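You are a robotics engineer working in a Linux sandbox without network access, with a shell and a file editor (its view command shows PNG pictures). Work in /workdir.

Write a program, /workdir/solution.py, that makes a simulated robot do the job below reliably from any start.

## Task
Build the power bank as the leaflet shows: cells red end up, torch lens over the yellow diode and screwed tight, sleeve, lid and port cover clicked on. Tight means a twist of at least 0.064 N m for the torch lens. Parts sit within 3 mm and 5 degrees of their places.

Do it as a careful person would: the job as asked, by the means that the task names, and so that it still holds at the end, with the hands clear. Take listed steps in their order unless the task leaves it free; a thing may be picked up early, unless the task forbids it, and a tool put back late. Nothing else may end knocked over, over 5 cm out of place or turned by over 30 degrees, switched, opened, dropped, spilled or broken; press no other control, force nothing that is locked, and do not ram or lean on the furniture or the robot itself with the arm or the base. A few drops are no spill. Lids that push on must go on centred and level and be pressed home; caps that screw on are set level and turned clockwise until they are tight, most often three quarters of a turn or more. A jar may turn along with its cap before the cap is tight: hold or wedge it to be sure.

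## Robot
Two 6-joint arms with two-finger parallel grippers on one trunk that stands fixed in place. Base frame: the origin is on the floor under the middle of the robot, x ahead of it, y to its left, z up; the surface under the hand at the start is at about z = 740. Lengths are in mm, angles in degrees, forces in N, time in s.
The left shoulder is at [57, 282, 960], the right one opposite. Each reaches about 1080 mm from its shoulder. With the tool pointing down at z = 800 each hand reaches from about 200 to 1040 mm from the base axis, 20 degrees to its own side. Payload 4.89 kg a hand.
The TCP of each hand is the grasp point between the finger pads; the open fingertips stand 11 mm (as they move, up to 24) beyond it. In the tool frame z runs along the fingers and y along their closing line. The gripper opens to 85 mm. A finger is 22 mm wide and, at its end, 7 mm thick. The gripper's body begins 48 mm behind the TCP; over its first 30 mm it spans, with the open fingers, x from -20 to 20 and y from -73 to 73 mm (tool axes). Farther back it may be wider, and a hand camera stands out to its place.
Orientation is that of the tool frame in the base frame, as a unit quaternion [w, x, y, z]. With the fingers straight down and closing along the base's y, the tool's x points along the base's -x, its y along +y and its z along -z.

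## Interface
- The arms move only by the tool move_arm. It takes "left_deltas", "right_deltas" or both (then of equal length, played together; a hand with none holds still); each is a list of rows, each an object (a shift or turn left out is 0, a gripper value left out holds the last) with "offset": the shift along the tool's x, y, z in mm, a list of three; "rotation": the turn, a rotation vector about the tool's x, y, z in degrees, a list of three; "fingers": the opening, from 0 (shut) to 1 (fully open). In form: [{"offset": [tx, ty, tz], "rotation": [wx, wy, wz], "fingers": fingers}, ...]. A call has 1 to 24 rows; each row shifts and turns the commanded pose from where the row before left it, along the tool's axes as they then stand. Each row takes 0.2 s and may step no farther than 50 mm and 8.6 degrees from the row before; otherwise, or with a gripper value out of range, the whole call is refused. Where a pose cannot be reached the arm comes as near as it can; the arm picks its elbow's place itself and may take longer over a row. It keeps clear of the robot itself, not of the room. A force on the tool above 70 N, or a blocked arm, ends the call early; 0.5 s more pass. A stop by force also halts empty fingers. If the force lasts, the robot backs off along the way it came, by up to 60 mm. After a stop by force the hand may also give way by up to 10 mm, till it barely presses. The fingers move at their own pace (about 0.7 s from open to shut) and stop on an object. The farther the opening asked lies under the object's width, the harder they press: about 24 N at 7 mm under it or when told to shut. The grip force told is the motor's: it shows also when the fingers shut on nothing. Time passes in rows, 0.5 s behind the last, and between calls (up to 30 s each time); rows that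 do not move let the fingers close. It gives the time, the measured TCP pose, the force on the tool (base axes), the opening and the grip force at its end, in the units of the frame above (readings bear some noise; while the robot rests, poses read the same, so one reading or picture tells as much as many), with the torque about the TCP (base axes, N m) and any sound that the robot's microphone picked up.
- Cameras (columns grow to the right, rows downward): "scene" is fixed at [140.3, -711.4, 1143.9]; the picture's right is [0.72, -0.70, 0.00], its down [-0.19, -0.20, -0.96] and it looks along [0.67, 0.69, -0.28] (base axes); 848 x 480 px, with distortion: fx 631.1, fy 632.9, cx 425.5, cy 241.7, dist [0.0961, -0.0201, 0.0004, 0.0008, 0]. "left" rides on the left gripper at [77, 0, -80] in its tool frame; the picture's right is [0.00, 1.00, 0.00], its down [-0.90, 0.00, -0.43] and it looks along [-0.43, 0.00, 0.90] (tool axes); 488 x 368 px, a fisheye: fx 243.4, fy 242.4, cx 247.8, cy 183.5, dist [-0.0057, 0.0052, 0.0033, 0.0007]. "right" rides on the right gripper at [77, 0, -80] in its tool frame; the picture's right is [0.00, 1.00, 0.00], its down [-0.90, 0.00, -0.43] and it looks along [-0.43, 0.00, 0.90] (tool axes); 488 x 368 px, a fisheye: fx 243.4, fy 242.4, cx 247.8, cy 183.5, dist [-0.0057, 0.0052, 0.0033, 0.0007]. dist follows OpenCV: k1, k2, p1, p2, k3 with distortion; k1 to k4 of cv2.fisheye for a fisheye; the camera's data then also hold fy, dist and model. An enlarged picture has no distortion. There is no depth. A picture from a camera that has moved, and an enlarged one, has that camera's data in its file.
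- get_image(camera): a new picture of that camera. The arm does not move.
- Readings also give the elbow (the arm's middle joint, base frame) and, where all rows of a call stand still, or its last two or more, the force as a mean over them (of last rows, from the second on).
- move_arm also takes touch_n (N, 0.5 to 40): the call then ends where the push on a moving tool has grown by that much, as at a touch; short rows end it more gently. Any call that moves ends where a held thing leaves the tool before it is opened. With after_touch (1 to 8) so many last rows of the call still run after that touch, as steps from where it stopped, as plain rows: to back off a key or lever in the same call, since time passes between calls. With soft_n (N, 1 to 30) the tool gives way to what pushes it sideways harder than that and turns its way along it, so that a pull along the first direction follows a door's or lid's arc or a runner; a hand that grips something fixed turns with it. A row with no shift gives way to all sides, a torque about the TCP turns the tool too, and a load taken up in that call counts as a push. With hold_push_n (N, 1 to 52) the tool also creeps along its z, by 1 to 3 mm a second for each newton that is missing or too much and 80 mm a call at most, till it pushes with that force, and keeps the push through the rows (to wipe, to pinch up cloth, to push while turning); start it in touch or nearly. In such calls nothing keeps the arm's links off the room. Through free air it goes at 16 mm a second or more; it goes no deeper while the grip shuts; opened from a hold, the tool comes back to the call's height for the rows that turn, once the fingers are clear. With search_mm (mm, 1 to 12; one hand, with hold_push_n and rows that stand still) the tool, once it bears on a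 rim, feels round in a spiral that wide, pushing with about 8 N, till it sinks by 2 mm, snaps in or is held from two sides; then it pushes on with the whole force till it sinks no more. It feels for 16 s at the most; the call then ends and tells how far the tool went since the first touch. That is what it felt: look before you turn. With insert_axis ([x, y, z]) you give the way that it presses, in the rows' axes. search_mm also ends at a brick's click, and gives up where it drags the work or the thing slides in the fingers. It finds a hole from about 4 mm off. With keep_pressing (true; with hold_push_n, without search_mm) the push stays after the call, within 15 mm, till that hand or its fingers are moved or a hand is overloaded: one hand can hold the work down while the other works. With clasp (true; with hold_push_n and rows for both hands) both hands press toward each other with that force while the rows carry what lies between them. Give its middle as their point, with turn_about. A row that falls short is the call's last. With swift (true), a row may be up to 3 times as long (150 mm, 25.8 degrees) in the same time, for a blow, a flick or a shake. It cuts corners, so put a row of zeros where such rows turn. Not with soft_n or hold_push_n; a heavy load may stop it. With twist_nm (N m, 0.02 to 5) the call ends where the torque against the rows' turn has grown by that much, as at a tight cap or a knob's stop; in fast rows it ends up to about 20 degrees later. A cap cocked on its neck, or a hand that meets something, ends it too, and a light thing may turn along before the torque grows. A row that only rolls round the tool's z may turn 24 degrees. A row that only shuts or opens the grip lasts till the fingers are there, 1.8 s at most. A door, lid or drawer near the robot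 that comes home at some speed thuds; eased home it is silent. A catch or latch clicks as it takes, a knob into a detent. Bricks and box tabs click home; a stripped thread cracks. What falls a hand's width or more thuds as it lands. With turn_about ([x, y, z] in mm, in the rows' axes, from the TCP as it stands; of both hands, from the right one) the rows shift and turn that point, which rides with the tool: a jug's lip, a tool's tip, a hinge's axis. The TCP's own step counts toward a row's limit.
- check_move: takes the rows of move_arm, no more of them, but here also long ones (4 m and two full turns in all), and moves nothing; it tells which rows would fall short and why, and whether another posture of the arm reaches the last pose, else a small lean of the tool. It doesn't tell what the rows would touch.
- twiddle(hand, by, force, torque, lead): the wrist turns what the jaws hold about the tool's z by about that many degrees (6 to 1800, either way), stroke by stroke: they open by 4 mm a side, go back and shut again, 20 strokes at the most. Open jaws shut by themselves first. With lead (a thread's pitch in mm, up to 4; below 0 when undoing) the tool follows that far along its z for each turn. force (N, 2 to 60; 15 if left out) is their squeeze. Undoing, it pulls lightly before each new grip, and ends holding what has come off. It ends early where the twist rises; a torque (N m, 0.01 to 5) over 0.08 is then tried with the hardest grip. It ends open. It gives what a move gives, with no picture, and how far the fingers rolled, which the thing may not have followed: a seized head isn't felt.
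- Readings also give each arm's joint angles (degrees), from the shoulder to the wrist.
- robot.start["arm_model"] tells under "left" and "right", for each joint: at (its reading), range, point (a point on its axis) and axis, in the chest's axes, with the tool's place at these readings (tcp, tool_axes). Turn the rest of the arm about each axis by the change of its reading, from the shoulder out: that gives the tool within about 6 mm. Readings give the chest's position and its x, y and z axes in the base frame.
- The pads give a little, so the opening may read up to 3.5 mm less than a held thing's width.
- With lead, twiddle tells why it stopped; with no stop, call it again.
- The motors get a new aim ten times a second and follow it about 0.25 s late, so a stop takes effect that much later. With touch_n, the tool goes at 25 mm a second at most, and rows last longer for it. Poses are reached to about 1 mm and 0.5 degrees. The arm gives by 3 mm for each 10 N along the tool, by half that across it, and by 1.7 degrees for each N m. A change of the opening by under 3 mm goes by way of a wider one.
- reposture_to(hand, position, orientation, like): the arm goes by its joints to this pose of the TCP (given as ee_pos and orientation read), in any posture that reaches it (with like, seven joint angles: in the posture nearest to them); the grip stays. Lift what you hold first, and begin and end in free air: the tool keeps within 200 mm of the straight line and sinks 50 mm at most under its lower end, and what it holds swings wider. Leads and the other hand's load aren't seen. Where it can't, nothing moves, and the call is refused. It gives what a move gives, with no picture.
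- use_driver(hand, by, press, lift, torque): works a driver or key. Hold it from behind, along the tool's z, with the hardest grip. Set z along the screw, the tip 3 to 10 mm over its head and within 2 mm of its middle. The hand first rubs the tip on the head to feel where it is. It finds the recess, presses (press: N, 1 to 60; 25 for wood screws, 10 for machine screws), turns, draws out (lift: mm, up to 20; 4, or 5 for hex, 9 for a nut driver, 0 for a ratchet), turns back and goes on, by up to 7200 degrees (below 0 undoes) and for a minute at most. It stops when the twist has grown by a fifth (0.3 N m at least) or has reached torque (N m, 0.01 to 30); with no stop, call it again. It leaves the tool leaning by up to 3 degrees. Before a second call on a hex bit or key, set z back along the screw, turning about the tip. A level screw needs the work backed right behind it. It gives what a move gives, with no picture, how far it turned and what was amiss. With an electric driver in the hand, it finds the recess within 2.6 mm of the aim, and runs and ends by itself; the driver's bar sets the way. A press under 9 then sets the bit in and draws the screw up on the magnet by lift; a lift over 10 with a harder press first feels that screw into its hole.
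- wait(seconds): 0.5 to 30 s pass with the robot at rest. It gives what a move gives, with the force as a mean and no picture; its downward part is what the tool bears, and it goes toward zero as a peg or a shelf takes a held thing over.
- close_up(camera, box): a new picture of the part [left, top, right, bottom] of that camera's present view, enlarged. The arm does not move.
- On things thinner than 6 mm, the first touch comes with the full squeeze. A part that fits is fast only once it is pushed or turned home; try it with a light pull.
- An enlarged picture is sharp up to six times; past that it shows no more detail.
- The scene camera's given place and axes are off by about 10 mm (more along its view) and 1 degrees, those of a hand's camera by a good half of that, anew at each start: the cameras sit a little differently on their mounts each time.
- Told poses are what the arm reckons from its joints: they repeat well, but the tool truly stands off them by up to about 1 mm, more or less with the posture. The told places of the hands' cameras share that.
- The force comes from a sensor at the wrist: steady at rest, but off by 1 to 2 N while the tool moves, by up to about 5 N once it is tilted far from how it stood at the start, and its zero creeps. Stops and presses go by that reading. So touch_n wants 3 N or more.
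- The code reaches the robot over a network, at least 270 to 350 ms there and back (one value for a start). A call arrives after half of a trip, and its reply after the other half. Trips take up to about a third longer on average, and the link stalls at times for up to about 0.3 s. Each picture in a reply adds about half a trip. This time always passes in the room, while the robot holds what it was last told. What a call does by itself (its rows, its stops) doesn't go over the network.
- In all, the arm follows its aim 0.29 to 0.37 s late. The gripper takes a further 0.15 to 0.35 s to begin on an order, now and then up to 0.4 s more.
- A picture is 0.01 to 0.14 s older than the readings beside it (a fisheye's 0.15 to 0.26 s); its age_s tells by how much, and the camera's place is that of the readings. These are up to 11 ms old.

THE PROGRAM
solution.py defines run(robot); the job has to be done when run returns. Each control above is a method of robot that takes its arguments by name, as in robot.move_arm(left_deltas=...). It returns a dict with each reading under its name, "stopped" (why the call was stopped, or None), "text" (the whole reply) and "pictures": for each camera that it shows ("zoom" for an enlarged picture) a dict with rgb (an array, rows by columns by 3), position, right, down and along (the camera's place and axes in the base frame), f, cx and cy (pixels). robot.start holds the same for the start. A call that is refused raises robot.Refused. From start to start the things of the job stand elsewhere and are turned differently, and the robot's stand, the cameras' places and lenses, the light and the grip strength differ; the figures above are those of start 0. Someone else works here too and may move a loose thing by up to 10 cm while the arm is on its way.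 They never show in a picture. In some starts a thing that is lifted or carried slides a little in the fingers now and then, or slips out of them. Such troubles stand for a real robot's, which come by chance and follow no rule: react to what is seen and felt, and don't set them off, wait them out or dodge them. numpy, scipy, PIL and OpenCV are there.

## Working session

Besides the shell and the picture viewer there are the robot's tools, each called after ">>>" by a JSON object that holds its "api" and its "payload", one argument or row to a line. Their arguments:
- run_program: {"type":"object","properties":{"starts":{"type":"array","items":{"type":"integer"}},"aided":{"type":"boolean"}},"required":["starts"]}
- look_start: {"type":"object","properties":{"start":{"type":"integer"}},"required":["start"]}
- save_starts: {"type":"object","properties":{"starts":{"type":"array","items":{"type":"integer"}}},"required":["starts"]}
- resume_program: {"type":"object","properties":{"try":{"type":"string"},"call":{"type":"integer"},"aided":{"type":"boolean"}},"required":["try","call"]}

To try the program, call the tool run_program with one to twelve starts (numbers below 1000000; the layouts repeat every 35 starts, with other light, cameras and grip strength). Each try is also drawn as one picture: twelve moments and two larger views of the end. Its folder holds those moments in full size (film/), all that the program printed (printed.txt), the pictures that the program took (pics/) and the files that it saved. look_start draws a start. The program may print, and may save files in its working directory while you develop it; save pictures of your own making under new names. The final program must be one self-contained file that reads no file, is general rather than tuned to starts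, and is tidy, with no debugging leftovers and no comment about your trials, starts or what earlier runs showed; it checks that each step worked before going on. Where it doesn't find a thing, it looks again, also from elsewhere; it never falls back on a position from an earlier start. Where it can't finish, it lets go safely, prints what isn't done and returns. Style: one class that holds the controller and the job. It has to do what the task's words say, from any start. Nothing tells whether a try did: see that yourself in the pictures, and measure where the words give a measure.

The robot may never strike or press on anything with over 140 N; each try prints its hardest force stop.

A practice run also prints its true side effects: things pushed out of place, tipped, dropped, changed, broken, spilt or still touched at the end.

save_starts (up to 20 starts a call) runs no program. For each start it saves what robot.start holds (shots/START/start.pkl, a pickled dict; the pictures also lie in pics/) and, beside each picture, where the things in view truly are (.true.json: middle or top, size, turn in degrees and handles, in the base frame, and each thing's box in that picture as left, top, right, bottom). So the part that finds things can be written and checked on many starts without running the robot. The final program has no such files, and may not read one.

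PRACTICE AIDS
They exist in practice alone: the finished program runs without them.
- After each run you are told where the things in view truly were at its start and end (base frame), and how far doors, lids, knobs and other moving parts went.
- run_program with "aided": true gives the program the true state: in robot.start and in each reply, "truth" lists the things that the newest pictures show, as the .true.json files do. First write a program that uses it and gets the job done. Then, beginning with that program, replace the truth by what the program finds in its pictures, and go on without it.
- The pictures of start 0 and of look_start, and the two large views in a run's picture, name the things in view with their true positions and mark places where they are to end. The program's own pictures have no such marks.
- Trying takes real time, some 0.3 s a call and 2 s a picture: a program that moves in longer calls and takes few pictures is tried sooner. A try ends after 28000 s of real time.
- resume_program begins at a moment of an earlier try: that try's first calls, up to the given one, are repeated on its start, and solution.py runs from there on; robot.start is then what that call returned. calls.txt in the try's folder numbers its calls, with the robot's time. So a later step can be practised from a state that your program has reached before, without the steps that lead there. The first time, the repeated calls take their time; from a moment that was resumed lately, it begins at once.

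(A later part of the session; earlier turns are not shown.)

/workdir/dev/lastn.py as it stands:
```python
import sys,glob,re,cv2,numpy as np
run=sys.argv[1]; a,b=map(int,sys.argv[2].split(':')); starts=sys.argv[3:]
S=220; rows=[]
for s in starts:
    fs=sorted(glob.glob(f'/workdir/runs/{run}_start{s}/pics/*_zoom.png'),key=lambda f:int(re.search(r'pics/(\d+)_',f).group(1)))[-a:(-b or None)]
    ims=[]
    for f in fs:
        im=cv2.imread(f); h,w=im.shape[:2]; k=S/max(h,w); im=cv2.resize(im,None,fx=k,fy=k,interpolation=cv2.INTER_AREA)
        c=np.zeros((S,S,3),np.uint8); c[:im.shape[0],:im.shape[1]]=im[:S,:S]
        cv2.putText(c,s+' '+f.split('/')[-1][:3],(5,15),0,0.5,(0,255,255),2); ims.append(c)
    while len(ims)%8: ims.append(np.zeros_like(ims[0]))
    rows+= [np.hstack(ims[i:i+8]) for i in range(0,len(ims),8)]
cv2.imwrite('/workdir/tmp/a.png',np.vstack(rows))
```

View /workdir/tmp/a.png

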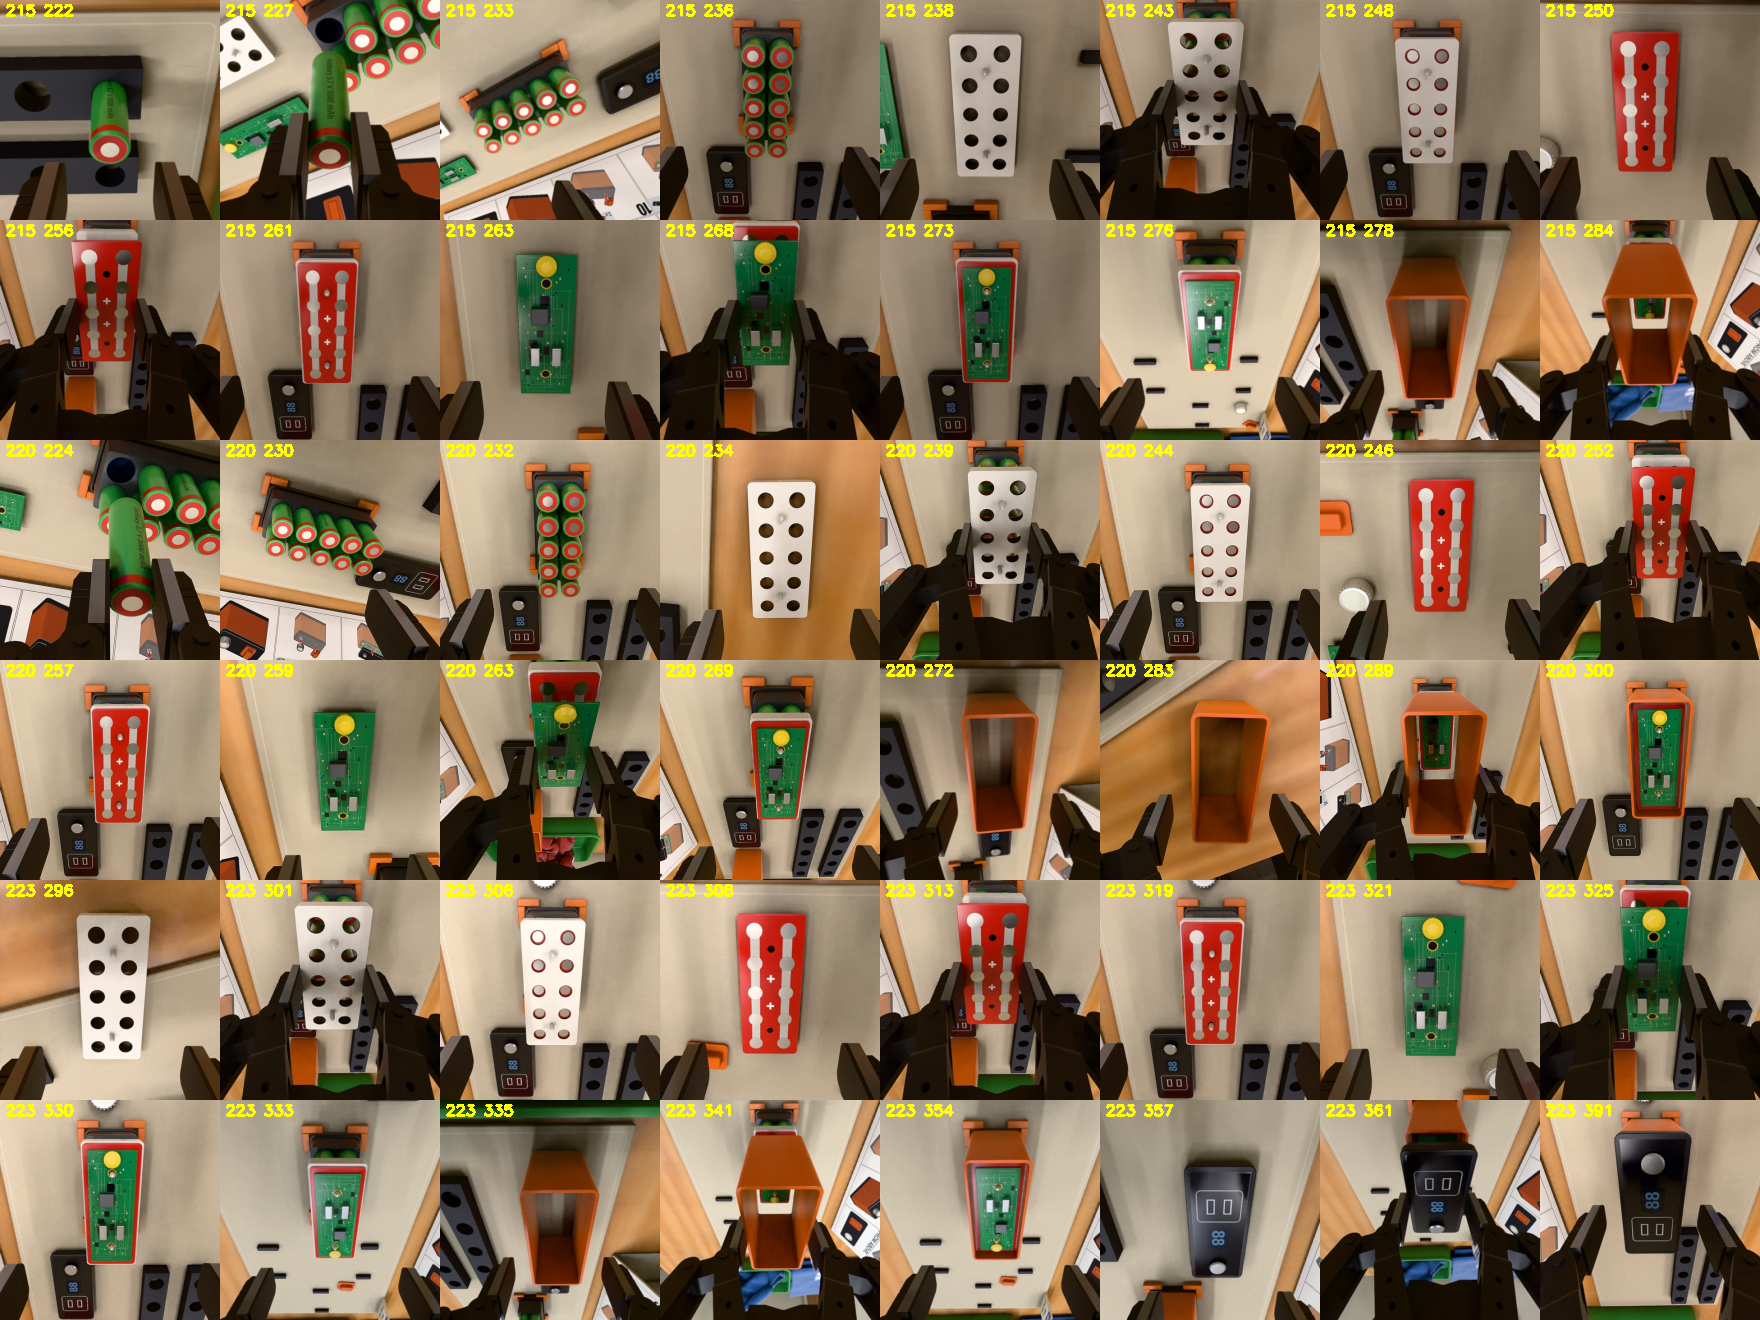

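>>> {"api": "run_program", "payload": {
  "starts": [224,225,226,227,228,229,230,231,232,233,234,235]
}}

```text
start 224: the program ran to its end; ended at 975 s after 356 calls; force stops 0; side effects: none; picture: runs/061_start224/film.png
truly, at the start (base frame, mm): minus plate middle [810.0, -250.0, 757.0], turned -90.0 degrees; deep cell holder middle [715.0, -292.0, 760.0], turned -133.0 degrees; battery cell middle [795.0, 205.0, 780.0], turned -90.0 degrees; battery cell middle [795.0, 163.0, 780.0], turned -43.0 degrees; battery cell middle [795.0, 121.0, 780.0], turned 4.0 degrees; battery cell middle [795.0, 79.0, 780.0], turned 51.0 degrees; battery cell middle [795.0, 37.0, 780.0], turned 98.0 degrees; battery cell middle [855.0, 205.0, 780.0], turned 145.0 degrees; battery cell middle [855.0, 163.0, 780.0], turned -168.0 degrees; battery cell middle [855.0, 121.0, 780.0], turned -121.0 degrees; battery cell middle [855.0, 79.0, 780.0], turned -74.0 degrees; battery cell middle [855.0, 37.0, 780.0], turned -27.0 degrees; shallow cell holder middle [892.0, -250.0, 758.0], turned -90.0 degrees; plus plate middle [892.0, -390.0, 757.0], turned -90.0 degrees; circuit board middle [975.0, -250.0, 760.0], turned -90.0 degrees; case sleeve middle [965.0, 190.0, 785.0], turned -90.0 degrees
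truly, at the end (base frame, mm): minus plate middle [915.0, -95.0, 753.0], turned -90.0 degrees; deep cell holder middle [914.0, -96.0, 769.0], turned -90.0 degrees; battery cell middle [904.0, -138.0, 786.0], turned -113.0 degrees; battery cell middle [904.0, -96.0, 786.0], turned -70.0 degrees; battery cell middle [904.0, -53.0, 786.0], turned -15.0 degrees; battery cell middle [925.0, -117.0, 786.0], turned 31.0 degrees; battery cell middle [925.0, -74.0, 786.0], turned 94.0 degrees; battery cell middle [904.0, -117.0, 786.0], turned 134.0 degrees; battery cell middle [904.0, -74.0, 786.0], turned 161.0 degrees; battery cell middle [925.0, -138.0, 786.0], turned -157.0 degrees; battery cell middle [925.0, -96.0, 786.0], turned -113.0 degrees; shallow cell holder middle [914.0, -96.0, 819.0], turned -90.0 degrees; plus plate middle [914.0, -95.0, 822.0], turned -90.0 degrees; circuit board middle [914.0, -96.0, 826.0], turned -90.0 degrees; case sleeve middle [915.0, -95.0, 795.0], turned -90.0 degrees; top lid middle [915.0, -95.0, 836.0], turned -90.0 degrees
Trying again: the cell left the fingers.
The power bank is built.

start 225: the program ran to its end; ended at 1049 s after 352 calls; force stops 0; side effects: none; picture: runs/061_start225/film.png
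truly, at the start (base frame, mm): minus plate middle [810.0, -300.0, 757.0], turned -90.0 degrees; deep cell holder middle [804.0, -452.0, 763.0], turned -81.0 degrees; battery cell middle [804.0, 201.0, 780.0], turned -62.0 degrees; battery cell middle [795.0, 113.0, 780.0], turned -43.0 degrees; battery cell middle [795.0, 71.0, 780.0], turned 4.0 degrees; battery cell middle [795.0, 29.0, 780.0], turned 51.0 degrees; battery cell middle [795.0, -13.0, 780.0], turned 98.0 degrees; battery cell middle [855.0, 155.0, 780.0], turned 145.0 degrees; battery cell middle [855.0, 113.0, 780.0], turned -168.0 degrees; battery cell middle [855.0, 71.0, 780.0], turned -121.0 degrees; battery cell middle [855.0, 29.0, 780.0], turned -74.0 degrees; battery cell middle [855.0, -13.0, 780.0], turned -27.0 degrees; shallow cell holder middle [695.0, -240.0, 750.0], turned 88.0 degrees; plus plate middle [892.0, -440.0, 757.0], turned -90.0 degrees; circuit board middle [975.0, -300.0, 760.0], turned -90.0 degrees; case sleeve middle [965.0, 140.0, 785.0], turned -90.0 degrees
truly, at the end (base frame, mm): minus plate middle [916.0, -144.0, 753.0], turned -90.0 degrees; deep cell holder middle [915.0, -145.0, 769.0], turned -91.0 degrees; battery cell middle [904.0, -188.0, 786.0], turned -79.0 degrees; battery cell middle [904.0, -145.0, 786.0], turned -69.0 degrees; battery cell middle [905.0, -102.0, 786.0], turned -22.0 degrees; battery cell middle [925.0, -167.0, 786.0], turned 30.0 degrees; battery cell middle [926.0, -123.0, 786.0], turned 74.0 degrees; battery cell middle [903.0, -167.0, 786.0], turned 139.0 degrees; battery cell middle [904.0, -124.0, 786.0], turned 161.0 degrees; battery cell middle [925.0, -188.0, 786.0], turned -158.0 degrees; shallow cell holder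 middle [915.0, -145.0, 819.0], turned 89.0 degrees; plus plate middle [915.0, -145.0, 822.0], turned -91.0 degrees; circuit board middle [915.0, -145.0, 826.0], turned -91.0 degrees; case sleeve middle [915.0, -144.0, 795.0], turned -91.0 degrees; top lid middle [915.0, -144.0, 836.0], turned -91.0 degrees; torch lens middle [915.0, -182.0, 847.0], turned 18.0 degrees
Trying again: the port cover left the fingers.
The power bank is built.

start 226: the program ran to its end; ended at 87 s after 35 calls; force stops 0; side effects: none; picture: runs/061_start226/film.png
truly, at the start (base frame, mm): minus plate middle [810.0, -250.0, 757.0], turned -90.0 degrees; deep cell holder middle [745.0, -114.0, 762.0], turned -28.0 degrees; battery cell middle [795.0, 205.0, 780.0], turned -90.0 degrees; battery cell middle [795.0, 163.0, 780.0], turned -43.0 degrees; battery cell middle [795.0, 121.0, 780.0], turned 4.0 degrees; battery cell middle [795.0, 79.0, 780.0], turned 51.0 degrees; battery cell middle [795.0, 37.0, 780.0], turned 98.0 degrees; battery cell middle [855.0, 205.0, 780.0], turned 145.0 degrees; battery cell middle [855.0, 163.0, 780.0], turned -168.0 degrees; battery cell middle [855.0, 121.0, 780.0], turned -121.0 degrees; battery cell middle [855.0, 79.0, 780.0], turned -74.0 degrees; battery cell middle [855.0, 37.0, 780.0], turned -27.0 degrees; shallow cell holder middle [700.0, -226.0, 754.0], turned -37.0 degrees; plus plate middle [892.0, -390.0, 757.0], turned -90.0 degrees; circuit board middle [975.0, -250.0, 760.0], turned -90.0 degrees; case sleeve middle [965.0, 190.0, 785.0], turned -90.0 degrees
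truly, at the end (base frame, mm): minus plate middle [810.0, -250.0, 757.0], turned -90.0 degrees; deep cell holder middle [745.0, -114.0, 762.0], turned -28.0 degrees; battery cell middle [795.0, 205.0, 780.0], turned -90.0 degrees; battery cell middle [795.0, 163.0, 780.0], turned -43.0 degrees; battery cell middle [795.0, 121.0, 780.0], turned 4.0 degrees; battery cell middle [795.0, 79.0, 780.0], turned 51.0 degrees; battery cell middle [795.0, 37.0, 780.0], turned 98.0 degrees; battery cell middle [855.0, 205.0, 780.0], turned 145.0 degrees; battery cell middle [855.0, 163.0, 780.0], turned -168.0 degrees; battery cell middle [855.0, 121.0, 780.0], turned -121.0 degrees; battery cell middle [855.0, 79.0, 780.0], turned -74.0 degrees; battery cell middle [855.0, 37.0, 780.0], turned -27.0 degrees; shallow cell holder middle [700.0, -226.0, 754.0], turned -37.0 degrees; plus plate middle [892.0, -390.0, 757.0], turned -90.0 degrees; circuit board middle [975.0, -250.0, 760.0], turned -90.0 degrees; case sleeve middle [965.0, 190.0, 785.0], turned -90.0 degrees
Stopped: the left camera does not see the jig. Not done: minus plate, deep holder, cell, cell, cell, cell, cell, cell, cell, cell, cell, cell, shallow holder, plus plate, circuit board, sleeve, lid, torch lens, port cover.

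start 227: the program ran to its end; ended at 878 s after 316 calls; force stops 0; side effects: none; picture: runs/061_start227/film.png
truly, at the start (base frame, mm): minus plate middle [760.0, -200.0, 757.0], turned -90.0 degrees; deep cell holder middle [825.0, -195.0, 763.0], turned -86.0 degrees; battery cell middle [755.0, 297.0, 780.0], turned -66.0 degrees; battery cell middle [745.0, 213.0, 780.0], turned -43.0 degrees; battery cell middle [745.0, 171.0, 780.0], turned 4.0 degrees; battery cell middle [745.0, 129.0, 780.0], turned 51.0 degrees; battery cell middle [745.0, 87.0, 780.0], turned 98.0 degrees; battery cell middle [805.0, 255.0, 780.0], turned 145.0 degrees; battery cell middle [805.0, 213.0, 780.0], turned -168.0 degrees; battery cell middle [805.0, 171.0, 780.0], turned -121.0 degrees; battery cell middle [805.0, 129.0, 780.0], turned -74.0 degrees; battery cell middle [805.0, 87.0, 780.0], turned -27.0 degrees; shallow cell holder middle [694.0, -59.0, 756.0], turned 34.0 degrees; plus plate middle [842.0, -340.0, 757.0], turned -90.0 degrees; circuit board middle [925.0, -200.0, 760.0], turned -90.0 degrees; case sleeve middle [915.0, 240.0, 785.0], turned -90.0 degrees
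truly, at the end (base frame, mm): minus plate middle [865.0, -44.0, 753.0], turned -90.0 degrees; deep cell holder middle [864.0, -45.0, 769.0], turned -90.0 degrees; battery cell middle [853.0, -88.0, 786.0], turned -95.0 degrees; battery cell middle [854.0, -45.0, 786.0], turned -67.0 degrees; battery cell middle [854.0, -2.0, 786.0], turned -23.0 degrees; battery cell middle [875.0, -67.0, 786.0], turned 30.0 degrees; battery cell middle [875.0, -24.0, 786.0], turned 89.0 degrees; battery cell middle [853.0, -67.0, 786.0], turned 116.0 degrees; battery cell middle [853.0, -24.0, 786.0], turned -154.0 degrees; battery cell middle [876.0, -2.0, 786.0], turned -47.0 degrees; shallow cell holder middle [864.0, -45.0, 819.0], turned 90.0 degrees; plus plate middle [865.0, -45.0, 822.0], turned -90.0 degrees; circuit board middle [864.0, -45.0, 826.0], turned -90.0 degrees; case sleeve middle [865.0, -45.0, 795.0], turned -90.0 degrees; top lid middle [865.0, -45.0, 836.0], turned -90.0 degrees; torch lens middle [865.0, -83.0, 847.0], turned -71.0 degrees
The power bank is built.

start 228: the program ran to its end; ended at 1172 s after 379 calls; force stops 0; side effects: none; picture: runs/061_start228/film.png
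truly, at the start (base frame, mm): minus plate middle [760.0, -200.0, 757.0], turned -90.0 degrees; deep cell holder middle [623.0, -313.0, 755.0], turned 87.0 degrees; battery cell middle [745.0, 255.0, 780.0], turned -90.0 degrees; battery cell middle [745.0, 213.0, 780.0], turned -43.0 degrees; battery cell middle [745.0, 171.0, 780.0], turned 4.0 degrees; battery cell middle [745.0, 129.0, 780.0], turned 51.0 degrees; battery cell middle [745.0, 87.0, 780.0], turned 98.0 degrees; battery cell middle [805.0, 255.0, 780.0], turned 145.0 degrees; battery cell middle [805.0, 213.0, 780.0], turned -168.0 degrees; battery cell middle [805.0, 171.0, 780.0], turned -121.0 degrees; battery cell middle [805.0, 129.0, 780.0], turned -74.0 degrees; battery cell middle [852.0, 62.0, 780.0], turned -119.0 degrees; shallow cell holder middle [710.0, 5.0, 758.0], turned 49.0 degrees; plus plate middle [842.0, -340.0, 757.0], turned -90.0 degrees; circuit board middle [925.0, -200.0, 760.0], turned -90.0 degrees; case sleeve middle [915.0, 240.0, 785.0], turned -90.0 degrees
truly, at the end (base frame, mm): minus plate middle [864.0, -45.0, 753.0], turned -90.0 degrees; deep cell holder middle [865.0, -46.0, 769.0], turned 89.0 degrees; battery cell middle [854.0, -89.0, 786.0], turned -121.0 degrees; battery cell middle [854.0, -46.0, 786.0], turned -101.0 degrees; battery cell middle [855.0, -3.0, 786.0], turned -19.0 degrees; battery cell middle [875.0, -67.0, 786.0], turned 29.0 degrees; battery cell middle [876.0, -24.0, 786.0], turned 89.0 degrees; battery cell middle [853.0, -67.0, 786.0], turned 130.0 degrees; battery cell middle [855.0, -24.0, 786.0], turned -143.0 degrees; battery cell middle [875.0, -89.0, 786.0], turned -157.0 degrees; battery cell middle [875.0, -46.0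, 786.0], turned -113.0 degrees; shallow cell holder middle [865.0, -46.0, 819.0], turned 89.0 degrees; plus plate middle [865.0, -46.0, 822.0], turned -91.0 degrees; circuit board middle [865.0, -46.0, 826.0], turned -91.0 degrees; case sleeve middle [865.0, -45.0, 795.0], turned -91.0 degrees; top lid middle [865.0, -45.0, 836.0], turned -91.0 degrees
Trying again: the deep holder left the fingers.
Trying again: the cell left the fingers.
Trying again: the torch lens was not caught.
The power bank is built.

start 229: the program ran to its end; ended at 954 s after 354 calls; force stops 0; side effects: none; picture: runs/061_start229/film.png
truly, at the start (base frame, mm): minus plate middle [760.0, -300.0, 757.0], turned -90.0 degrees; deep cell holder middle [760.0, -440.0, 763.0], turned -90.0 degrees; battery cell middle [745.0, 155.0, 780.0], turned -90.0 degrees; battery cell middle [745.0, 113.0, 780.0], turned -43.0 degrees; battery cell middle [745.0, 71.0, 780.0], turned 4.0 degrees; battery cell middle [745.0, 29.0, 780.0], turned 51.0 degrees; battery cell middle [745.0, -13.0, 780.0], turned 98.0 degrees; battery cell middle [805.0, 155.0, 780.0], turned 145.0 degrees; battery cell middle [805.0, 113.0, 780.0], turned -168.0 degrees; battery cell middle [805.0, 71.0, 780.0], turned -121.0 degrees; battery cell middle [805.0, 29.0, 780.0], turned -74.0 degrees; battery cell middle [805.0, -13.0, 780.0], turned -27.0 degrees; shallow cell holder middle [661.0, -253.0, 754.0], turned 59.0 degrees; plus plate middle [842.0, -440.0, 757.0], turned -90.0 degrees; circuit board middle [925.0, -300.0, 760.0], turned -90.0 degrees; case sleeve middle [915.0, 140.0, 785.0], turned -90.0 degrees
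truly, at the end (base frame, mm): minus plate middle [866.0, -143.0, 753.0], turned -90.0 degrees; deep cell holder middle [866.0, -144.0, 769.0], turned -90.0 degrees; battery cell middle [855.0, -187.0, 786.0], turned -109.0 degrees; battery cell middle [855.0, -145.0, 786.0], turned -71.0 degrees; battery cell middle [855.0, -101.0, 786.0], turned -21.0 degrees; battery cell middle [876.0, -166.0, 786.0], turned 29.0 degrees; battery cell middle [877.0, -123.0, 786.0], turned 74.0 degrees; battery cell middle [855.0, -166.0, 786.0], turned 133.0 degrees; battery cell middle [855.0, -123.0, 786.0], turned 161.0 degrees; battery cell middle [876.0, -187.0, 786.0], turned -157.0 degrees; battery cell middle [877.0, -144.0, 786.0], turned -112.0 degrees; battery cell middle [877.0, -101.0, 786.0], turned -62.0 degrees; shallow cell holder middle [866.0, -144.0, 819.0], turned 90.0 degrees; plus plate middle [866.0, -144.0, 822.0], turned -90.0 degrees; circuit board middle [866.0, -144.0, 826.0], turned -90.0 degrees; case sleeve middle [865.0, -144.0, 795.0], turned -90.0 degrees
The power bank is built.

start 230: the program ran to its end; ended at 869 s after 318 calls; force stops 0; side effects: none; picture: runs/061_start230/film.png
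truly, at the start (base frame, mm): minus plate middle [760.0, -150.0, 757.0], turned -90.0 degrees; deep cell holder middle [777.0, 1.0, 763.0], turned -81.0 degrees; battery cell middle [745.0, 305.0, 780.0], turned -90.0 degrees; battery cell middle [745.0, 263.0, 780.0], turned -43.0 degrees; battery cell middle [745.0, 221.0, 780.0], turned 4.0 degrees; battery cell middle [745.0, 179.0, 780.0], turned 51.0 degrees; battery cell middle [745.0, 137.0, 780.0], turned 98.0 degrees; battery cell middle [805.0, 305.0, 780.0], turned 145.0 degrees; battery cell middle [805.0, 263.0, 780.0], turned -168.0 degrees; battery cell middle [805.0, 221.0, 780.0], turned -121.0 degrees; battery cell middle [805.0, 179.0, 780.0], turned -74.0 degrees; battery cell middle [805.0, 137.0, 780.0], turned -27.0 degrees; shallow cell holder middle [842.0, -150.0, 758.0], turned -90.0 degrees; plus plate middle [842.0, -290.0, 757.0], turned -90.0 degrees; circuit board middle [925.0, -150.0, 760.0], turned -90.0 degrees; case sleeve middle [915.0, 290.0, 785.0], turned -90.0 degrees
truly, at the end (base frame, mm): minus plate middle [865.0, 6.0, 753.0], turned -91.0 degrees; deep cell holder middle [865.0, 5.0, 769.0], turned -91.0 degrees; battery cell middle [853.0, -38.0, 786.0], turned -104.0 degrees; battery cell middle [853.0, 5.0, 786.0], turned -101.0 degrees; battery cell middle [854.0, 48.0, 786.0], turned 39.0 degrees; battery cell middle [875.0, -17.0, 786.0], turned 76.0 degrees; battery cell middle [876.0, 26.0, 786.0], turned 119.0 degrees; battery cell middle [854.0, -16.0, 786.0], turned 132.0 degrees; battery cell middle [854.0, 27.0, 786.0], turned -141.0 degrees; battery cell middle [875.0, -38.0, 786.0], turned -113.0 degrees; battery cell middle [876.0, 5.0, 786.0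], turned -69.0 degrees; battery cell middle [876.0, 48.0, 786.0], turned -18.0 degrees; shallow cell holder middle [865.0, 5.0, 819.0], turned -91.0 degrees; plus plate middle [864.0, 6.0, 822.0], turned -91.0 degrees; circuit board middle [864.0, 5.0, 826.0], turned -91.0 degrees; case sleeve middle [865.0, 5.0, 795.0], turned -91.0 degrees
The power bank is built.

start 231: the program ran to its end; ended at 914 s after 322 calls; force stops 0; side effects: none; picture: runs/061_start231/film.png
truly, at the start (base frame, mm): minus plate middle [760.0, -200.0, 757.0], turned -90.0 degrees; deep cell holder middle [692.0, -68.0, 762.0], turned -5.0 degrees; battery cell middle [745.0, 255.0, 780.0], turned -90.0 degrees; battery cell middle [745.0, 213.0, 780.0], turned -43.0 degrees; battery cell middle [745.0, 171.0, 780.0], turned 4.0 degrees; battery cell middle [745.0, 129.0, 780.0], turned 51.0 degrees; battery cell middle [745.0, 87.0, 780.0], turned 98.0 degrees; battery cell middle [805.0, 255.0, 780.0], turned 145.0 degrees; battery cell middle [805.0, 213.0, 780.0], turned -168.0 degrees; battery cell middle [805.0, 171.0, 780.0], turned -121.0 degrees; battery cell middle [805.0, 129.0, 780.0], turned -74.0 degrees; battery cell middle [805.0, 87.0, 780.0], turned -27.0 degrees; shallow cell holder middle [842.0, -200.0, 758.0], turned -90.0 degrees; plus plate middle [842.0, -340.0, 757.0], turned -90.0 degrees; circuit board middle [925.0, -200.0, 760.0], turned -90.0 degrees; case sleeve middle [915.0, 240.0, 785.0], turned -90.0 degrees
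truly, at the end (base frame, mm): minus plate middle [866.0, -45.0, 753.0], turned -90.0 degrees; deep cell holder middle [865.0, -46.0, 769.0], turned 89.0 degrees; battery cell middle [853.0, -89.0, 786.0], turned -120.0 degrees; battery cell middle [854.0, -46.0, 786.0], turned -26.0 degrees; battery cell middle [855.0, -3.0, 786.0], turned -21.0 degrees; battery cell middle [875.0, -67.0, 786.0], turned 29.0 degrees; battery cell middle [876.0, -25.0, 786.0], turned 88.0 degrees; battery cell middle [854.0, -67.0, 786.0], turned 115.0 degrees; battery cell middle [854.0, -24.0, 786.0], turned -156.0 degrees; battery cell middle [875.0, -89.0, 786.0], turned -157.0 degrees; battery cell middle [875.0, -46.0, 786.0], turned -111.0 degrees; battery cell middle [876.0, -3.0, 786.0], turned -46.0 degrees; shallow cell holder middle [865.0, -46.0, 819.0], turned -91.0 degrees; plus plate middle [865.0, -46.0, 822.0], turned -91.0 degrees; circuit board middle [865.0, -46.0, 826.0], turned -91.0 degrees; case sleeve middle [865.0, -45.0, 795.0], turned -91.0 degrees
The power bank is built.

start 232: the program ran to its end; ended at 907 s after 328 calls; force stops 0; side effects: none; picture: runs/061_start232/film.png
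truly, at the start (base frame, mm): minus plate middle [760.0, -150.0, 757.0], turned -90.0 degrees; deep cell holder middle [1023.0, -288.0, 759.0], turned 119.0 degrees; battery cell middle [745.0, 305.0, 780.0], turned -90.0 degrees; battery cell middle [745.0, 263.0, 780.0], turned -43.0 degrees; battery cell middle [745.0, 221.0, 780.0], turned 4.0 degrees; battery cell middle [745.0, 179.0, 780.0], turned 51.0 degrees; battery cell middle [745.0, 137.0, 780.0], turned 98.0 degrees; battery cell middle [805.0, 305.0, 780.0], turned 145.0 degrees; battery cell middle [805.0, 263.0, 780.0], turned -168.0 degrees; battery cell middle [805.0, 221.0, 780.0], turned -121.0 degrees; battery cell middle [805.0, 179.0, 780.0], turned -74.0 degrees; battery cell middle [838.0, 117.0, 780.0], turned -141.0 degrees; shallow cell holder middle [744.0, 44.0, 758.0], turned -35.0 degrees; plus plate middle [842.0, -290.0, 757.0], turned -90.0 degrees; circuit board middle [925.0, -150.0, 760.0], turned -90.0 degrees; case sleeve middle [915.0, 290.0, 785.0], turned -90.0 degrees
truly, at the end (base frame, mm): minus plate middle [866.0, 6.0, 753.0], turned -89.0 degrees; deep cell holder middle [865.0, 5.0, 769.0], turned -90.0 degrees; battery cell middle [854.0, -38.0, 786.0], turned -104.0 degrees; battery cell middle [854.0, 5.0, 786.0], turned -11.0 degrees; battery cell middle [854.0, 48.0, 786.0], turned 38.0 degrees; battery cell middle [875.0, -16.0, 786.0], turned 76.0 degrees; battery cell middle [854.0, -17.0, 786.0], turned 133.0 degrees; battery cell middle [854.0, 27.0, 786.0], turned -139.0 degrees; battery cell middle [875.0, -38.0, 786.0], turned -110.0 degrees; battery cell middle [875.0, 5.0, 786.0], turned -69.0 degrees; shallow cell holder middle [865.0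, 5.0, 819.0], turned -90.0 degrees; plus plate middle [864.0, 5.0, 822.0], turned -90.0 degrees; circuit board middle [865.0, 5.0, 826.0], turned -90.0 degrees; case sleeve middle [865.0, 5.0, 795.0], turned -90.0 degrees; top lid middle [865.0, 5.0, 836.0], turned -90.0 degrees; torch lens middle [865.0, -33.0, 847.0], turned -73.0 degrees
The power bank is built.

start 233: the program ran to its end; ended at 1233 s after 393 calls; force stops 0; side effects: none; picture: runs/061_start233/film.png
truly, at the start (base frame, mm): minus plate middle [760.0, -150.0, 757.0], turned -90.0 degrees; deep cell holder middle [726.0, -307.0, 763.0], turned -28.0 degrees; battery cell middle [745.0, 305.0, 780.0], turned -90.0 degrees; battery cell middle [745.0, 263.0, 780.0], turned -43.0 degrees; battery cell middle [745.0, 221.0, 780.0], turned 4.0 degrees; battery cell middle [745.0, 179.0, 780.0], turned 51.0 degrees; battery cell middle [745.0, 137.0, 780.0], turned 98.0 degrees; battery cell middle [805.0, 305.0, 780.0], turned 145.0 degrees; battery cell middle [805.0, 263.0, 780.0], turned -168.0 degrees; battery cell middle [805.0, 221.0, 780.0], turned -121.0 degrees; battery cell middle [805.0, 179.0, 780.0], turned -74.0 degrees; battery cell middle [805.0, 137.0, 780.0], turned -27.0 degrees; shallow cell holder middle [678.0, 68.0, 755.0], turned -176.0 degrees; plus plate middle [842.0, -290.0, 757.0], turned -90.0 degrees; circuit board middle [925.0, -150.0, 760.0], turned -90.0 degrees; case sleeve middle [915.0, 290.0, 785.0], turned -90.0 degrees
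truly, at the end (base frame, mm): minus plate middle [865.0, 6.0, 753.0], turned -91.0 degrees; deep cell holder middle [865.0, 5.0, 769.0], turned 90.0 degrees; battery cell middle [853.0, -38.0, 786.0], turned -105.0 degrees; battery cell middle [853.0, 5.0, 786.0], turned -101.0 degrees; battery cell middle [854.0, 48.0, 786.0], turned 7.0 degrees; battery cell middle [875.0, -17.0, 786.0], turned 75.0 degrees; battery cell middle [853.0, -16.0, 786.0], turned 133.0 degrees; battery cell middle [854.0, 27.0, 786.0], turned -141.0 degrees; battery cell middle [875.0, -37.0, 786.0], turned -112.0 degrees; battery cell middle [875.0, 5.0, 786.0], turned -67.0 degrees; shallow cell holder middle [864.0, 5.0, 819.0], turned 89.0 degrees; plus plate middle [865.0, 5.0, 822.0], turned -91.0 degrees; circuit board middle [864.0, 5.0, 826.0], turned -91.0 degrees; case sleeve middle [865.0, 5.0, 795.0], turned -91.0 degrees; top lid middle [865.0, 5.0, 836.0], turned -91.0 degrees; torch lens middle [865.0, -33.0, 847.0], turned -75.0 degrees
Trying again: the cell left the fingers.
Trying again: the plus plate left the fingers.
Trying again: the sleeve was not where it had been seen.
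The power bank is built.

start 234: the program ran to its end; ended at 1047 s after 346 calls; force stops 0; side effects: none; picture: runs/061_start234/film.png
truly, at the start (base frame, mm): minus plate middle [760.0, -200.0, 757.0], turned -90.0 degrees; deep cell holder middle [680.0, -318.0, 761.0], turned 20.0 degrees; battery cell middle [760.0, 310.0, 780.0], turned -104.0 degrees; battery cell middle [745.0, 213.0, 780.0], turned -43.0 degrees; battery cell middle [745.0, 171.0, 780.0], turned 4.0 degrees; battery cell middle [745.0, 129.0, 780.0], turned 51.0 degrees; battery cell middle [745.0, 87.0, 780.0], turned 98.0 degrees; battery cell middle [805.0, 255.0, 780.0], turned 145.0 degrees; battery cell middle [805.0, 213.0, 780.0], turned -168.0 degrees; battery cell middle [805.0, 171.0, 780.0], turned -121.0 degrees; battery cell middle [805.0, 129.0, 780.0], turned -74.0 degrees; battery cell middle [972.0, 61.0, 780.0], turned -19.0 degrees; shallow cell holder middle [763.0, 2.0, 758.0], turned -117.0 degrees; plus plate middle [842.0, -340.0, 757.0], turned -90.0 degrees; circuit board middle [925.0, -200.0, 760.0], turned -90.0 degrees; case sleeve middle [915.0, 240.0, 785.0], turned -90.0 degrees
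truly, at the end (base frame, mm): minus plate middle [866.0, -44.0, 753.0], turned -91.0 degrees; deep cell holder middle [866.0, -45.0, 769.0], turned 90.0 degrees; battery cell middle [854.0, -87.0, 786.0], turned 141.0 degrees; battery cell middle [855.0, -45.0, 786.0], turned -66.0 degrees; battery cell middle [855.0, -2.0, 786.0], turned -22.0 degrees; battery cell middle [876.0, -66.0, 786.0], turned 28.0 degrees; battery cell middle [855.0, -66.0, 786.0], turned 117.0 degrees; battery cell middle [855.0, -23.0, 786.0], turned -153.0 degrees; battery cell middle [876.0, -88.0, 786.0], turned -157.0 degrees; battery cell middle [876.0, -45.0, 786.0], turned -65.0 degrees; battery cell middle [877.0, -2.0, 786.0], turned -38.0 degrees; shallow cell holder middle [866.0, -45.0, 819.0], turned -91.0 degrees; plus plate middle [866.0, -45.0, 822.0], turned -91.0 degrees; circuit board middle [865.0, -45.0, 826.0], turned -91.0 degrees; case sleeve middle [865.0, -45.0, 795.0], turned -90.0 degrees; top lid middle [865.0, -45.0, 836.0], turned -91.0 degrees
Trying again: the sleeve was not where it had been seen.
The power bank is built.

start 235: the program ran to its end; ended at 1354 s after 474 calls; force stops 0; side effects: none; picture: runs/061_start235/film.png
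truly, at the start (base frame, mm): minus plate middle [760.0, -300.0, 757.0], turned -90.0 degrees; deep cell holder middle [760.0, -440.0, 763.0], turned -90.0 degrees; battery cell middle [745.0, 155.0, 780.0], turned -90.0 degrees; battery cell middle [745.0, 113.0, 780.0], turned -43.0 degrees; battery cell middle [745.0, 71.0, 780.0], turned 4.0 degrees; battery cell middle [745.0, 29.0, 780.0], turned 51.0 degrees; battery cell middle [745.0, -13.0, 780.0], turned 98.0 degrees; battery cell middle [805.0, 155.0, 780.0], turned 145.0 degrees; battery cell middle [805.0, 113.0, 780.0], turned -168.0 degrees; battery cell middle [805.0, 71.0, 780.0], turned -121.0 degrees; battery cell middle [805.0, 29.0, 780.0], turned -74.0 degrees; battery cell middle [862.0, -39.0, 780.0], turned 23.0 degrees; shallow cell holder middle [615.0, -350.0, 750.0], turned 126.0 degrees; plus plate middle [842.0, -440.0, 757.0], turned -90.0 degrees; circuit board middle [925.0, -300.0, 760.0], turned -90.0 degrees; case sleeve middle [915.0, 140.0, 785.0], turned -90.0 degrees
truly, at the end (base frame, mm): minus plate middle [866.0, -144.0, 753.0], turned -90.0 degrees; deep cell holder middle [865.0, -145.0, 769.0], turned -90.0 degrees; battery cell middle [854.0, -167.0, 786.0], turned -104.0 degrees; battery cell middle [854.0, -124.0, 786.0], turned -70.0 degrees; battery cell middle [855.0, -102.0, 786.0], turned -20.0 degrees; battery cell middle [876.0, -166.0, 786.0], turned 30.0 degrees; battery cell middle [876.0, -124.0, 786.0], turned 74.0 degrees; battery cell middle [854.0, -145.0, 786.0], turned 134.0 degrees; battery cell middle [855.0, -188.0, 786.0], turned -48.0 degrees; battery cell middle [876.0, -188.0, 786.0], turned -157.0 degrees; battery cell middle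 [876.0, -145.0, 786.0], turned -112.0 degrees; battery cell middle [876.0, -102.0, 786.0], turned 29.0 degrees; shallow cell holder middle [865.0, -145.0, 819.0], turned -90.0 degrees; plus plate middle [866.0, -145.0, 822.0], turned -90.0 degrees; circuit board middle [865.0, -145.0, 826.0], turned -90.0 degrees; case sleeve middle [865.0, -145.0, 795.0], turned -90.0 degrees
Trying again: the cell left the fingers.
Trying again: the cell left the fingers.
The power bank is built.
```

```bash
cd /workdir; cat runs/061_start226/calls.txt | tr '\n' ';'; echo; python dev/lastn.py 061 16:0 226; ls runs/061_start226/pics | head -50
```

```text
1 2.9 s move_arm;2 6.3 s move_arm;3 10.6 s move_arm;4 10.9 s close_up;5 14.7 s move_arm;6 15.1 s close_up;7 18.7 s move_arm;8 19.0 s close_up;9 22.8 s move_arm;10 23.2 s close_up;11 27.4 s move_arm;12 27.7 s close_up;13 32.3 s move_arm;14 32.7 s close_up;15 36.5 s move_arm;16 36.8 s close_up;17 41.0 s move_arm;18 41.4 s close_up;19 46.7 s move_arm;20 51.8 s move_arm;21 52.1 s close_up;22 55.8 s move_arm;23 56.1 s close_up;24 59.9 s move_arm;25 60.2 s close_up;26 64.5 s move_arm;27 64.8 s close_up;28 69.4 s move_arm;29 69.8 s close_up;30 73.6 s move_arm;31 73.9 s close_up;32 78.1 s move_arm;33 78.5 s close_up;34 81.5 s move_arm;35 87.0 s move_arm;
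000_left.json
000_left.png
000_right.json
000_right.png
000_scene.json
000_scene.png
005_zoom.json
005_zoom.png
008_zoom.json
008_zoom.png
010_zoom.json
010_zoom.png
013_zoom.json
013_zoom.png
015_zoom.json
015_zoom.png
018_zoom.json
018_zoom.png
020_zoom.json
020_zoom.png
023_zoom.json
023_zoom.png
028_zoom.json
028_zoom.png
030_zoom.json
030_zoom.png
033_zoom.json
033_zoom.png
035_zoom.json
035_zoom.png
038_zoom.json
038_zoom.png
040_zoom.json
040_zoom.png
043_zoom.json
043_zoom.png
```

View /workdir/tmp/a.png

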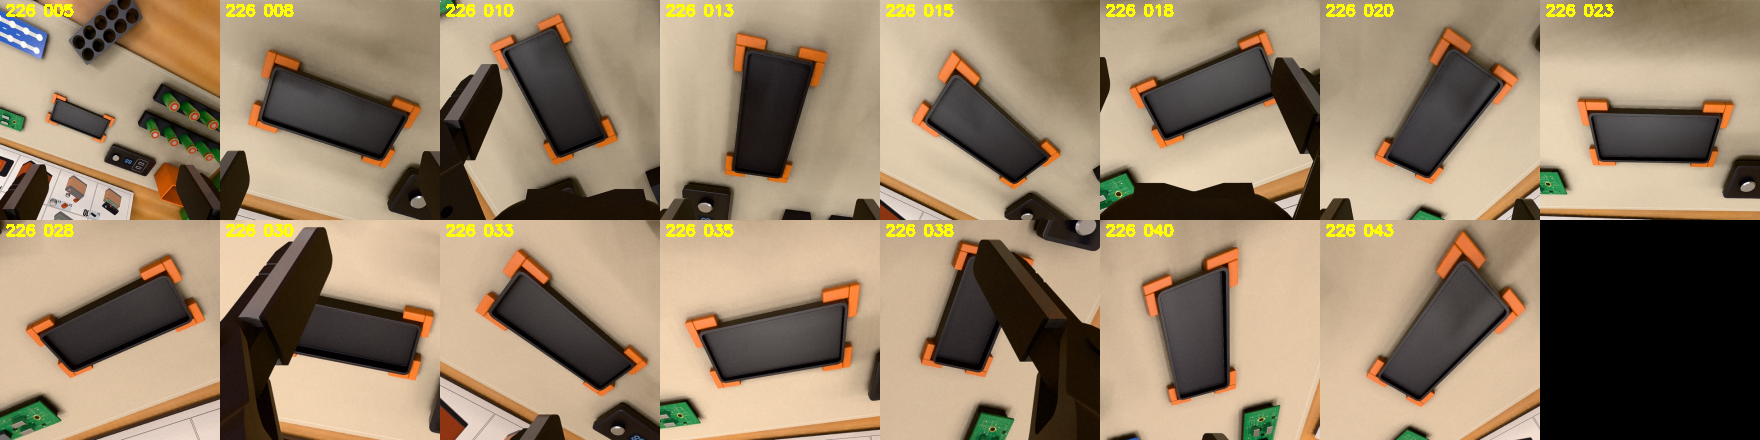

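```bash
cd /workdir; cat src/c_vision.py
```

```text
# Matching edge models to pictures

def camera_pose(picture):
    left, _, right = np.linalg.svd(np.array([picture["right"], picture["down"], picture["along"]]).T)
    return frame(picture["position"], left @ right)


def make_view(picture, mount, blockers):
    """A close-up with the camera's corrected pose and the solids that may block its sight."""
    camera = camera_pose(picture) @ mount
    image = cv2.GaussianBlur(picture["rgb"].astype(np.float32), (0, 0), 0.8)
    return Record(image=image, camera=camera, f=picture["f"], centre=(picture["cx"], picture["cy"]), blockers=blockers)


def pixels(view, points):
    seen = carried(inv(view.camera), points)
    return view.centre + view.f * seen[..., :2] / np.maximum(seen[..., 2:], 1.0)


def framed(view, points):
    spots = pixels(view, points)
    return ((spots > 3) & (spots < np.array(view.image.shape[1::-1]) - 4)).all(-1)


def colours_at(view, points, image=None):
    spots = pixels(view, points).astype(np.float32)
    if not spots.size:
        return np.zeros(points.shape)
    return cv2.remap(view.image if image is None else image, spots, None, cv2.INTER_LINEAR,
                     borderMode=cv2.BORDER_REPLICATE)


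def facing_edges(view, model, pose):
    """The model's edges as the camera would see them; normals lie across the line of sight."""
    points, tangents, faces, backs, colours, radii, weights, plays, purities = np.split(
        posed(pose, model.edges), [3, 6, 9, 12, 15, 16, 17, 18], axis=1)
    sight = view.camera[:3, 3] - points
    shows = ((faces * sight).sum(1) >= 0) & ((backs * sight).sum(1) <= 0)
    normals = unit(np.cross(tangents, sight))
    return Record(points=(points + radii * normals)[shows], tangents=tangents[shows], normals=normals[shows],
                  colours=colours[shows], weights=weights[shows, 0], plays=plays[shows, 0], purities=purities[shows, 0],
                  pixel=norm(sight[shows], axis=1) / view.f)


def find_edges(view, model, pose, reach, blockers):
    """How far from each edge of the model, along its normal, the picture shows that edge."""
    seen = facing_edges(view, model, pose)
    blockers = np.vstack([blockers, view.blockers, posed(pose, model.solids)])
    seen.visible = framed(view, seen.points) & ~hidden(seen.points + 0.5 * pose[:3, 2], view.camera[:3, 3], blockers)
    reach = np.maximum(reach, 2 * seen.pixel)[:, None]
    offsets = np.linspace(-1, 1, 33) * reach
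    track = seen.points[:, None] + offsets[..., None] * seen.normals[:, None]

    def contrast(direction, beside=0.0):
        step = (seen.pixel[:, None] * direction)[:, None]
        change = colours_at(view, track + beside - step) - colours_at(view, track + beside + step)
        return (change * seen.colours[:, None]).sum(2)

    along = (seen.pixel[:, None] * seen.tangents)[:, None]
    across = (contrast(seen.normals, along) + contrast(seen.normals, -along)) / 2
    peaks = (across[:, 1:-1] >= across[:, :-2]) & (across[:, 1:-1] > across[:, 2:])
    best = 1 + np.argmax(peaks * across[:, 1:-1] * np.exp(-np.linspace(-1, 1, 31) ** 2), 1)
    rows = np.arange(len(best))
    before, peak, after = (across[rows, best + k] for k in (-1, 0, 1))
    between = np.clip((before - after) / np.minimum(before - 2 * peak + after, -1e-6) / 2, -1, 1)
    seen.offsets = offsets[rows, best] + between * reach[:, 0] / 16
    inside = colours_at(view, (track[rows, best] - 2 * seen.pixel[:, None] * seen.normals)[:, None])[:, 0] + 1
    pure = (inside * seen.colours).sum(1) >= seen.purities * (inside * abs(seen.colours)).sum(1) - 0.01
    seen.found = (seen.visible & pure & peaks[rows, best - 1] & (peak > 3)
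                  & (abs(contrast(seen.tangents)[rows, best]) < 0.7 * peak))
    return seen


def robust_step(slopes, offsets, scale, spread, drift):
    """The change that best removes the offsets, given how far each unknown is expected to drift."""
    change = np.zeros(len(spread))
    noise = 0.15 * np.sqrt(max(len(offsets), 20) / 20)
    for _ in range(5):
        weights = 1 / (1 + ((offsets - slopes @ change) / scale) ** 2) / noise ** 2
        change = np.linalg.solve(slopes.T * weights @ slopes + np.diag(spread ** -2.0),
                                 slopes.T * weights @ offsets - drift / spread ** 2)
    return change


def edge_slopes(seen, pose):
    """How each found edge moves along its normal as everything shifts and turns about the pose."""
    normals, points = seen.normals[seen.found] @ pose[:3, :3], carried(inv(pose), seen.points[seen.found])
    return np.c_[normals, np.radians(np.cross(points, normals))]


def fit_model(views, model, pose, spread, others, mount_spread=None, reaches=(3, 2, 1.5, 1, 0.7, 0.7), least=0.4):
    """Refines a pose, and on request the camera's mount.

    The score is the share of the visible edges that agree; at least the given share of all edges counts as visible.
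    """
    spread = np.r_[spread, [1e-4] * 6 if mount_spread is None else mount_spread]
    drift, mount = np.zeros(12), np.eye(4)
    for reach in reaches:
        slopes, offsets, agreeing, visible, facing = [], [], 0, 0, 0
        for view in views:
            view = Record(**{**vars(view), "camera": view.camera @ mount})
            seen = find_edges(view, model, pose, reach, others)
            slopes.append(np.c_[edge_slopes(seen, pose), -edge_slopes(seen, view.camera)])
            offsets.append(seen.offsets[seen.found])
            agreeing += seen.weights @ (seen.found & (abs(seen.offsets) < seen.plays + 0.6 * seen.pixel))
            visible += seen.weights @ seen.visible
            facing += seen.weights.sum()
        change = robust_step(np.vstack(slopes), np.concatenate(offsets), reach / 3, spread, drift)
        pose, mount, drift = pose @ nudge(change[:6]), mount @ nudge(change[6:]), drift + change
    return Record(pose=pose, mount=mount, score=agreeing / max(visible, least * facing, 1),
                  visible=visible / max(facing, 1), facing=facing / len(views) / model.edges[:, 16].sum())


def merit(fit):
    return fit.score * (2 + fit.visible)


def propose(view, model, guess, radius, yaws, count):
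    """Poses within a radius of the guess, in its plane, at which the picture resembles the model."""
    size = norm(model.edges[:, :2], axis=1).max() + 3
    step = (0.7 if size < 30 else 1.5) * (1.4 if radius > 100 else 1)
    plane = guess @ rigid(z=model.height)
    half, span = int(size / step) + 1, int(radius / step)
    ticks = np.arange(-half - span, half + span + 1) * step
    ground = carried(plane, np.dstack([*np.meshgrid(ticks, ticks), np.zeros((len(ticks),) * 2)]))
    blur = 0.4 * step * view.f / norm(view.camera[:3, 3] - plane[:3, 3])
    flat = colours_at(view, ground, cv2.GaussianBlur(view.image, (0, 0), blur))
    inside = framed(view, ground)[..., None]
    fields, scores, eye = {}, [], carried(inv(plane), view.camera[:3, 3])
    for yaw in yaws:
        seen = facing_edges(view, model, guess @ rigid(yaw=yaw))
        points, tangents = carried(inv(plane), seen.points), seen.tangents @ plane[:3, :3]
        level = (abs(points[:, 2]) < model.relief) & (seen.weights > 0)
        points = points + (eye - points) * (points[:, 2:] / (points[:, 2:] - eye[2]))
        cells = np.clip(np.round(points[:, :2] / step).astype(int) + half, 0, 2 * half)
        score = np.zeros((2 * span + 1,) * 2, np.float32)
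        for colour in map(tuple, np.unique(seen.colours[level], axis=0)):
            if colour not in fields:
                slope = np.dstack(np.gradient(flat @ colour)[::-1]) * inside
                slope /= np.hypot(norm(slope, axis=2, keepdims=True), 3)
                fields[colour] = cv2.GaussianBlur(slope.astype(np.float32), (0, 0), 0.7)
            mine = level & (seen.colours == colour).all(1)
            template = np.zeros((2 * half + 1, 2 * half + 1, 2), np.float32)
            np.add.at(template, (cells[mine, 1], cells[mine, 0]), np.c_[-tangents[mine, 1], tangents[mine, 0]])
            score += cv2.matchTemplate(fields[colour], template, cv2.TM_CCORR) / level.sum()
        scores.append(score)
    best = np.max(scores, 0)
    rows, columns = np.nonzero((best >= cv2.dilate(best, np.ones((9, 9)))) & (best > 0.2))
    return [guess @ rigid((columns[k] - span) * step, (rows[k] - span) * step,
                          yaw=yaws[np.argmax([score[rows[k], columns[k]] for score in scores])])
            for k in np.argsort(-best[rows, columns])[:count]]


def size_of(kind):
    return norm(kind.solids[:, 12:15].max(0))


def middle_of(kind, pose):
    return carried(pose, kind.height / 2 * UP)


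def resting(kind, turn):
    """The pose over the ground of a part that is turned that way and touches it."""
    x, y, _ = middle_of(kind, turn)
    return shifted(turn, (-x, -y, -lowest(posed(turn, kind.solids))))


def swung(kind, pose, turn):
    """The pose turned about the part's middle."""
    return pose @ rigid(z=kind.height / 2) @ nudge([0, 0, 0, *turn]) @ rigid(z=-kind.height / 2)


def fit_freely(views, kind, model, pose, others, reaches):
    spread = [15, 15, 15, 20, 20, 20 if kind.period else 0.001]
    fit = fit_model(views, model, pose, spread, others, reaches=reaches)
    from_behind = not model.tilts[0] and fit.facing < 0.3
    fit.score *= not from_behind and model.tilts[0] - 15 < slant(fit.pose[:3, 2]) < model.tilts[1] + 15
    fit.model, fit.merit = model, merit(fit) * model.credit
    return fit


def glimpses(view, kind, grounds, radius, others):
    """How a part that may lie any way up on one of the grounds fits a picture."""
    turns = [(0, pitch, 0) for pitch in (0, 50, 90, 180)] + [(roll, 0, 0) for roll in (50, 90, 130) if kind.period]
    ways = [(model, turn) for model in kind.models for turn in turns if model.tilts[0] <= sum(turn) <= model.tilts[1]]
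    leans = [(0, 0, 0)] + ([(0, 22, 0), (0, -22, 0), (22, 0, 0), (-22, 0, 0)] if size_of(kind) > 40 else [])
    core, fits = grown(kind.solids, -min(kind.height / 4, 4)), []
    for (model, turn), ground in itertools.product(ways, grounds):
        rest = resting(kind, nudge([0, 0, 0, *turn]))
        flat, yaws, swings = model, np.arange(0, kind.period or 1, 5), leans
        if any(turn):
            flat = Record(edges=posed(rest, model.edges), height=1.5 * middle_of(kind, rest)[2], relief=100)
            yaws, swings = np.arange(0, 360, 6), leans + [(0, 0, 180)]
        proposed = [pose @ rest for pose in propose(view, flat, ground, radius, yaws, 30)]
        free = [pose for pose in proposed if clearance(posed(shifted(pose, 8 * UP), core), others) > -3]
        fits += [fit_freely([view], kind, model, swung(kind, pose, swing @ rest[:3, :3]), others, (7, 5, 3, 2, 1.5, 1))
                 for pose in free[:4 if size_of(kind) > 40 else 10] for swing in swings]
    return fits


def score_if_rocking(views, fit, others):
    """The score of a lying round part, which may have rolled a little from picture to picture."""
    singles = [fit_model([view], fit.model, fit.pose, [2, 2, 0.3, 1, 1, 0.001], others, reaches=(4, 3, 2, 1.5, 1, 1))
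               for view in views]
    return max(fit.score, np.median([single.score for single in singles]) - 0.05)
```

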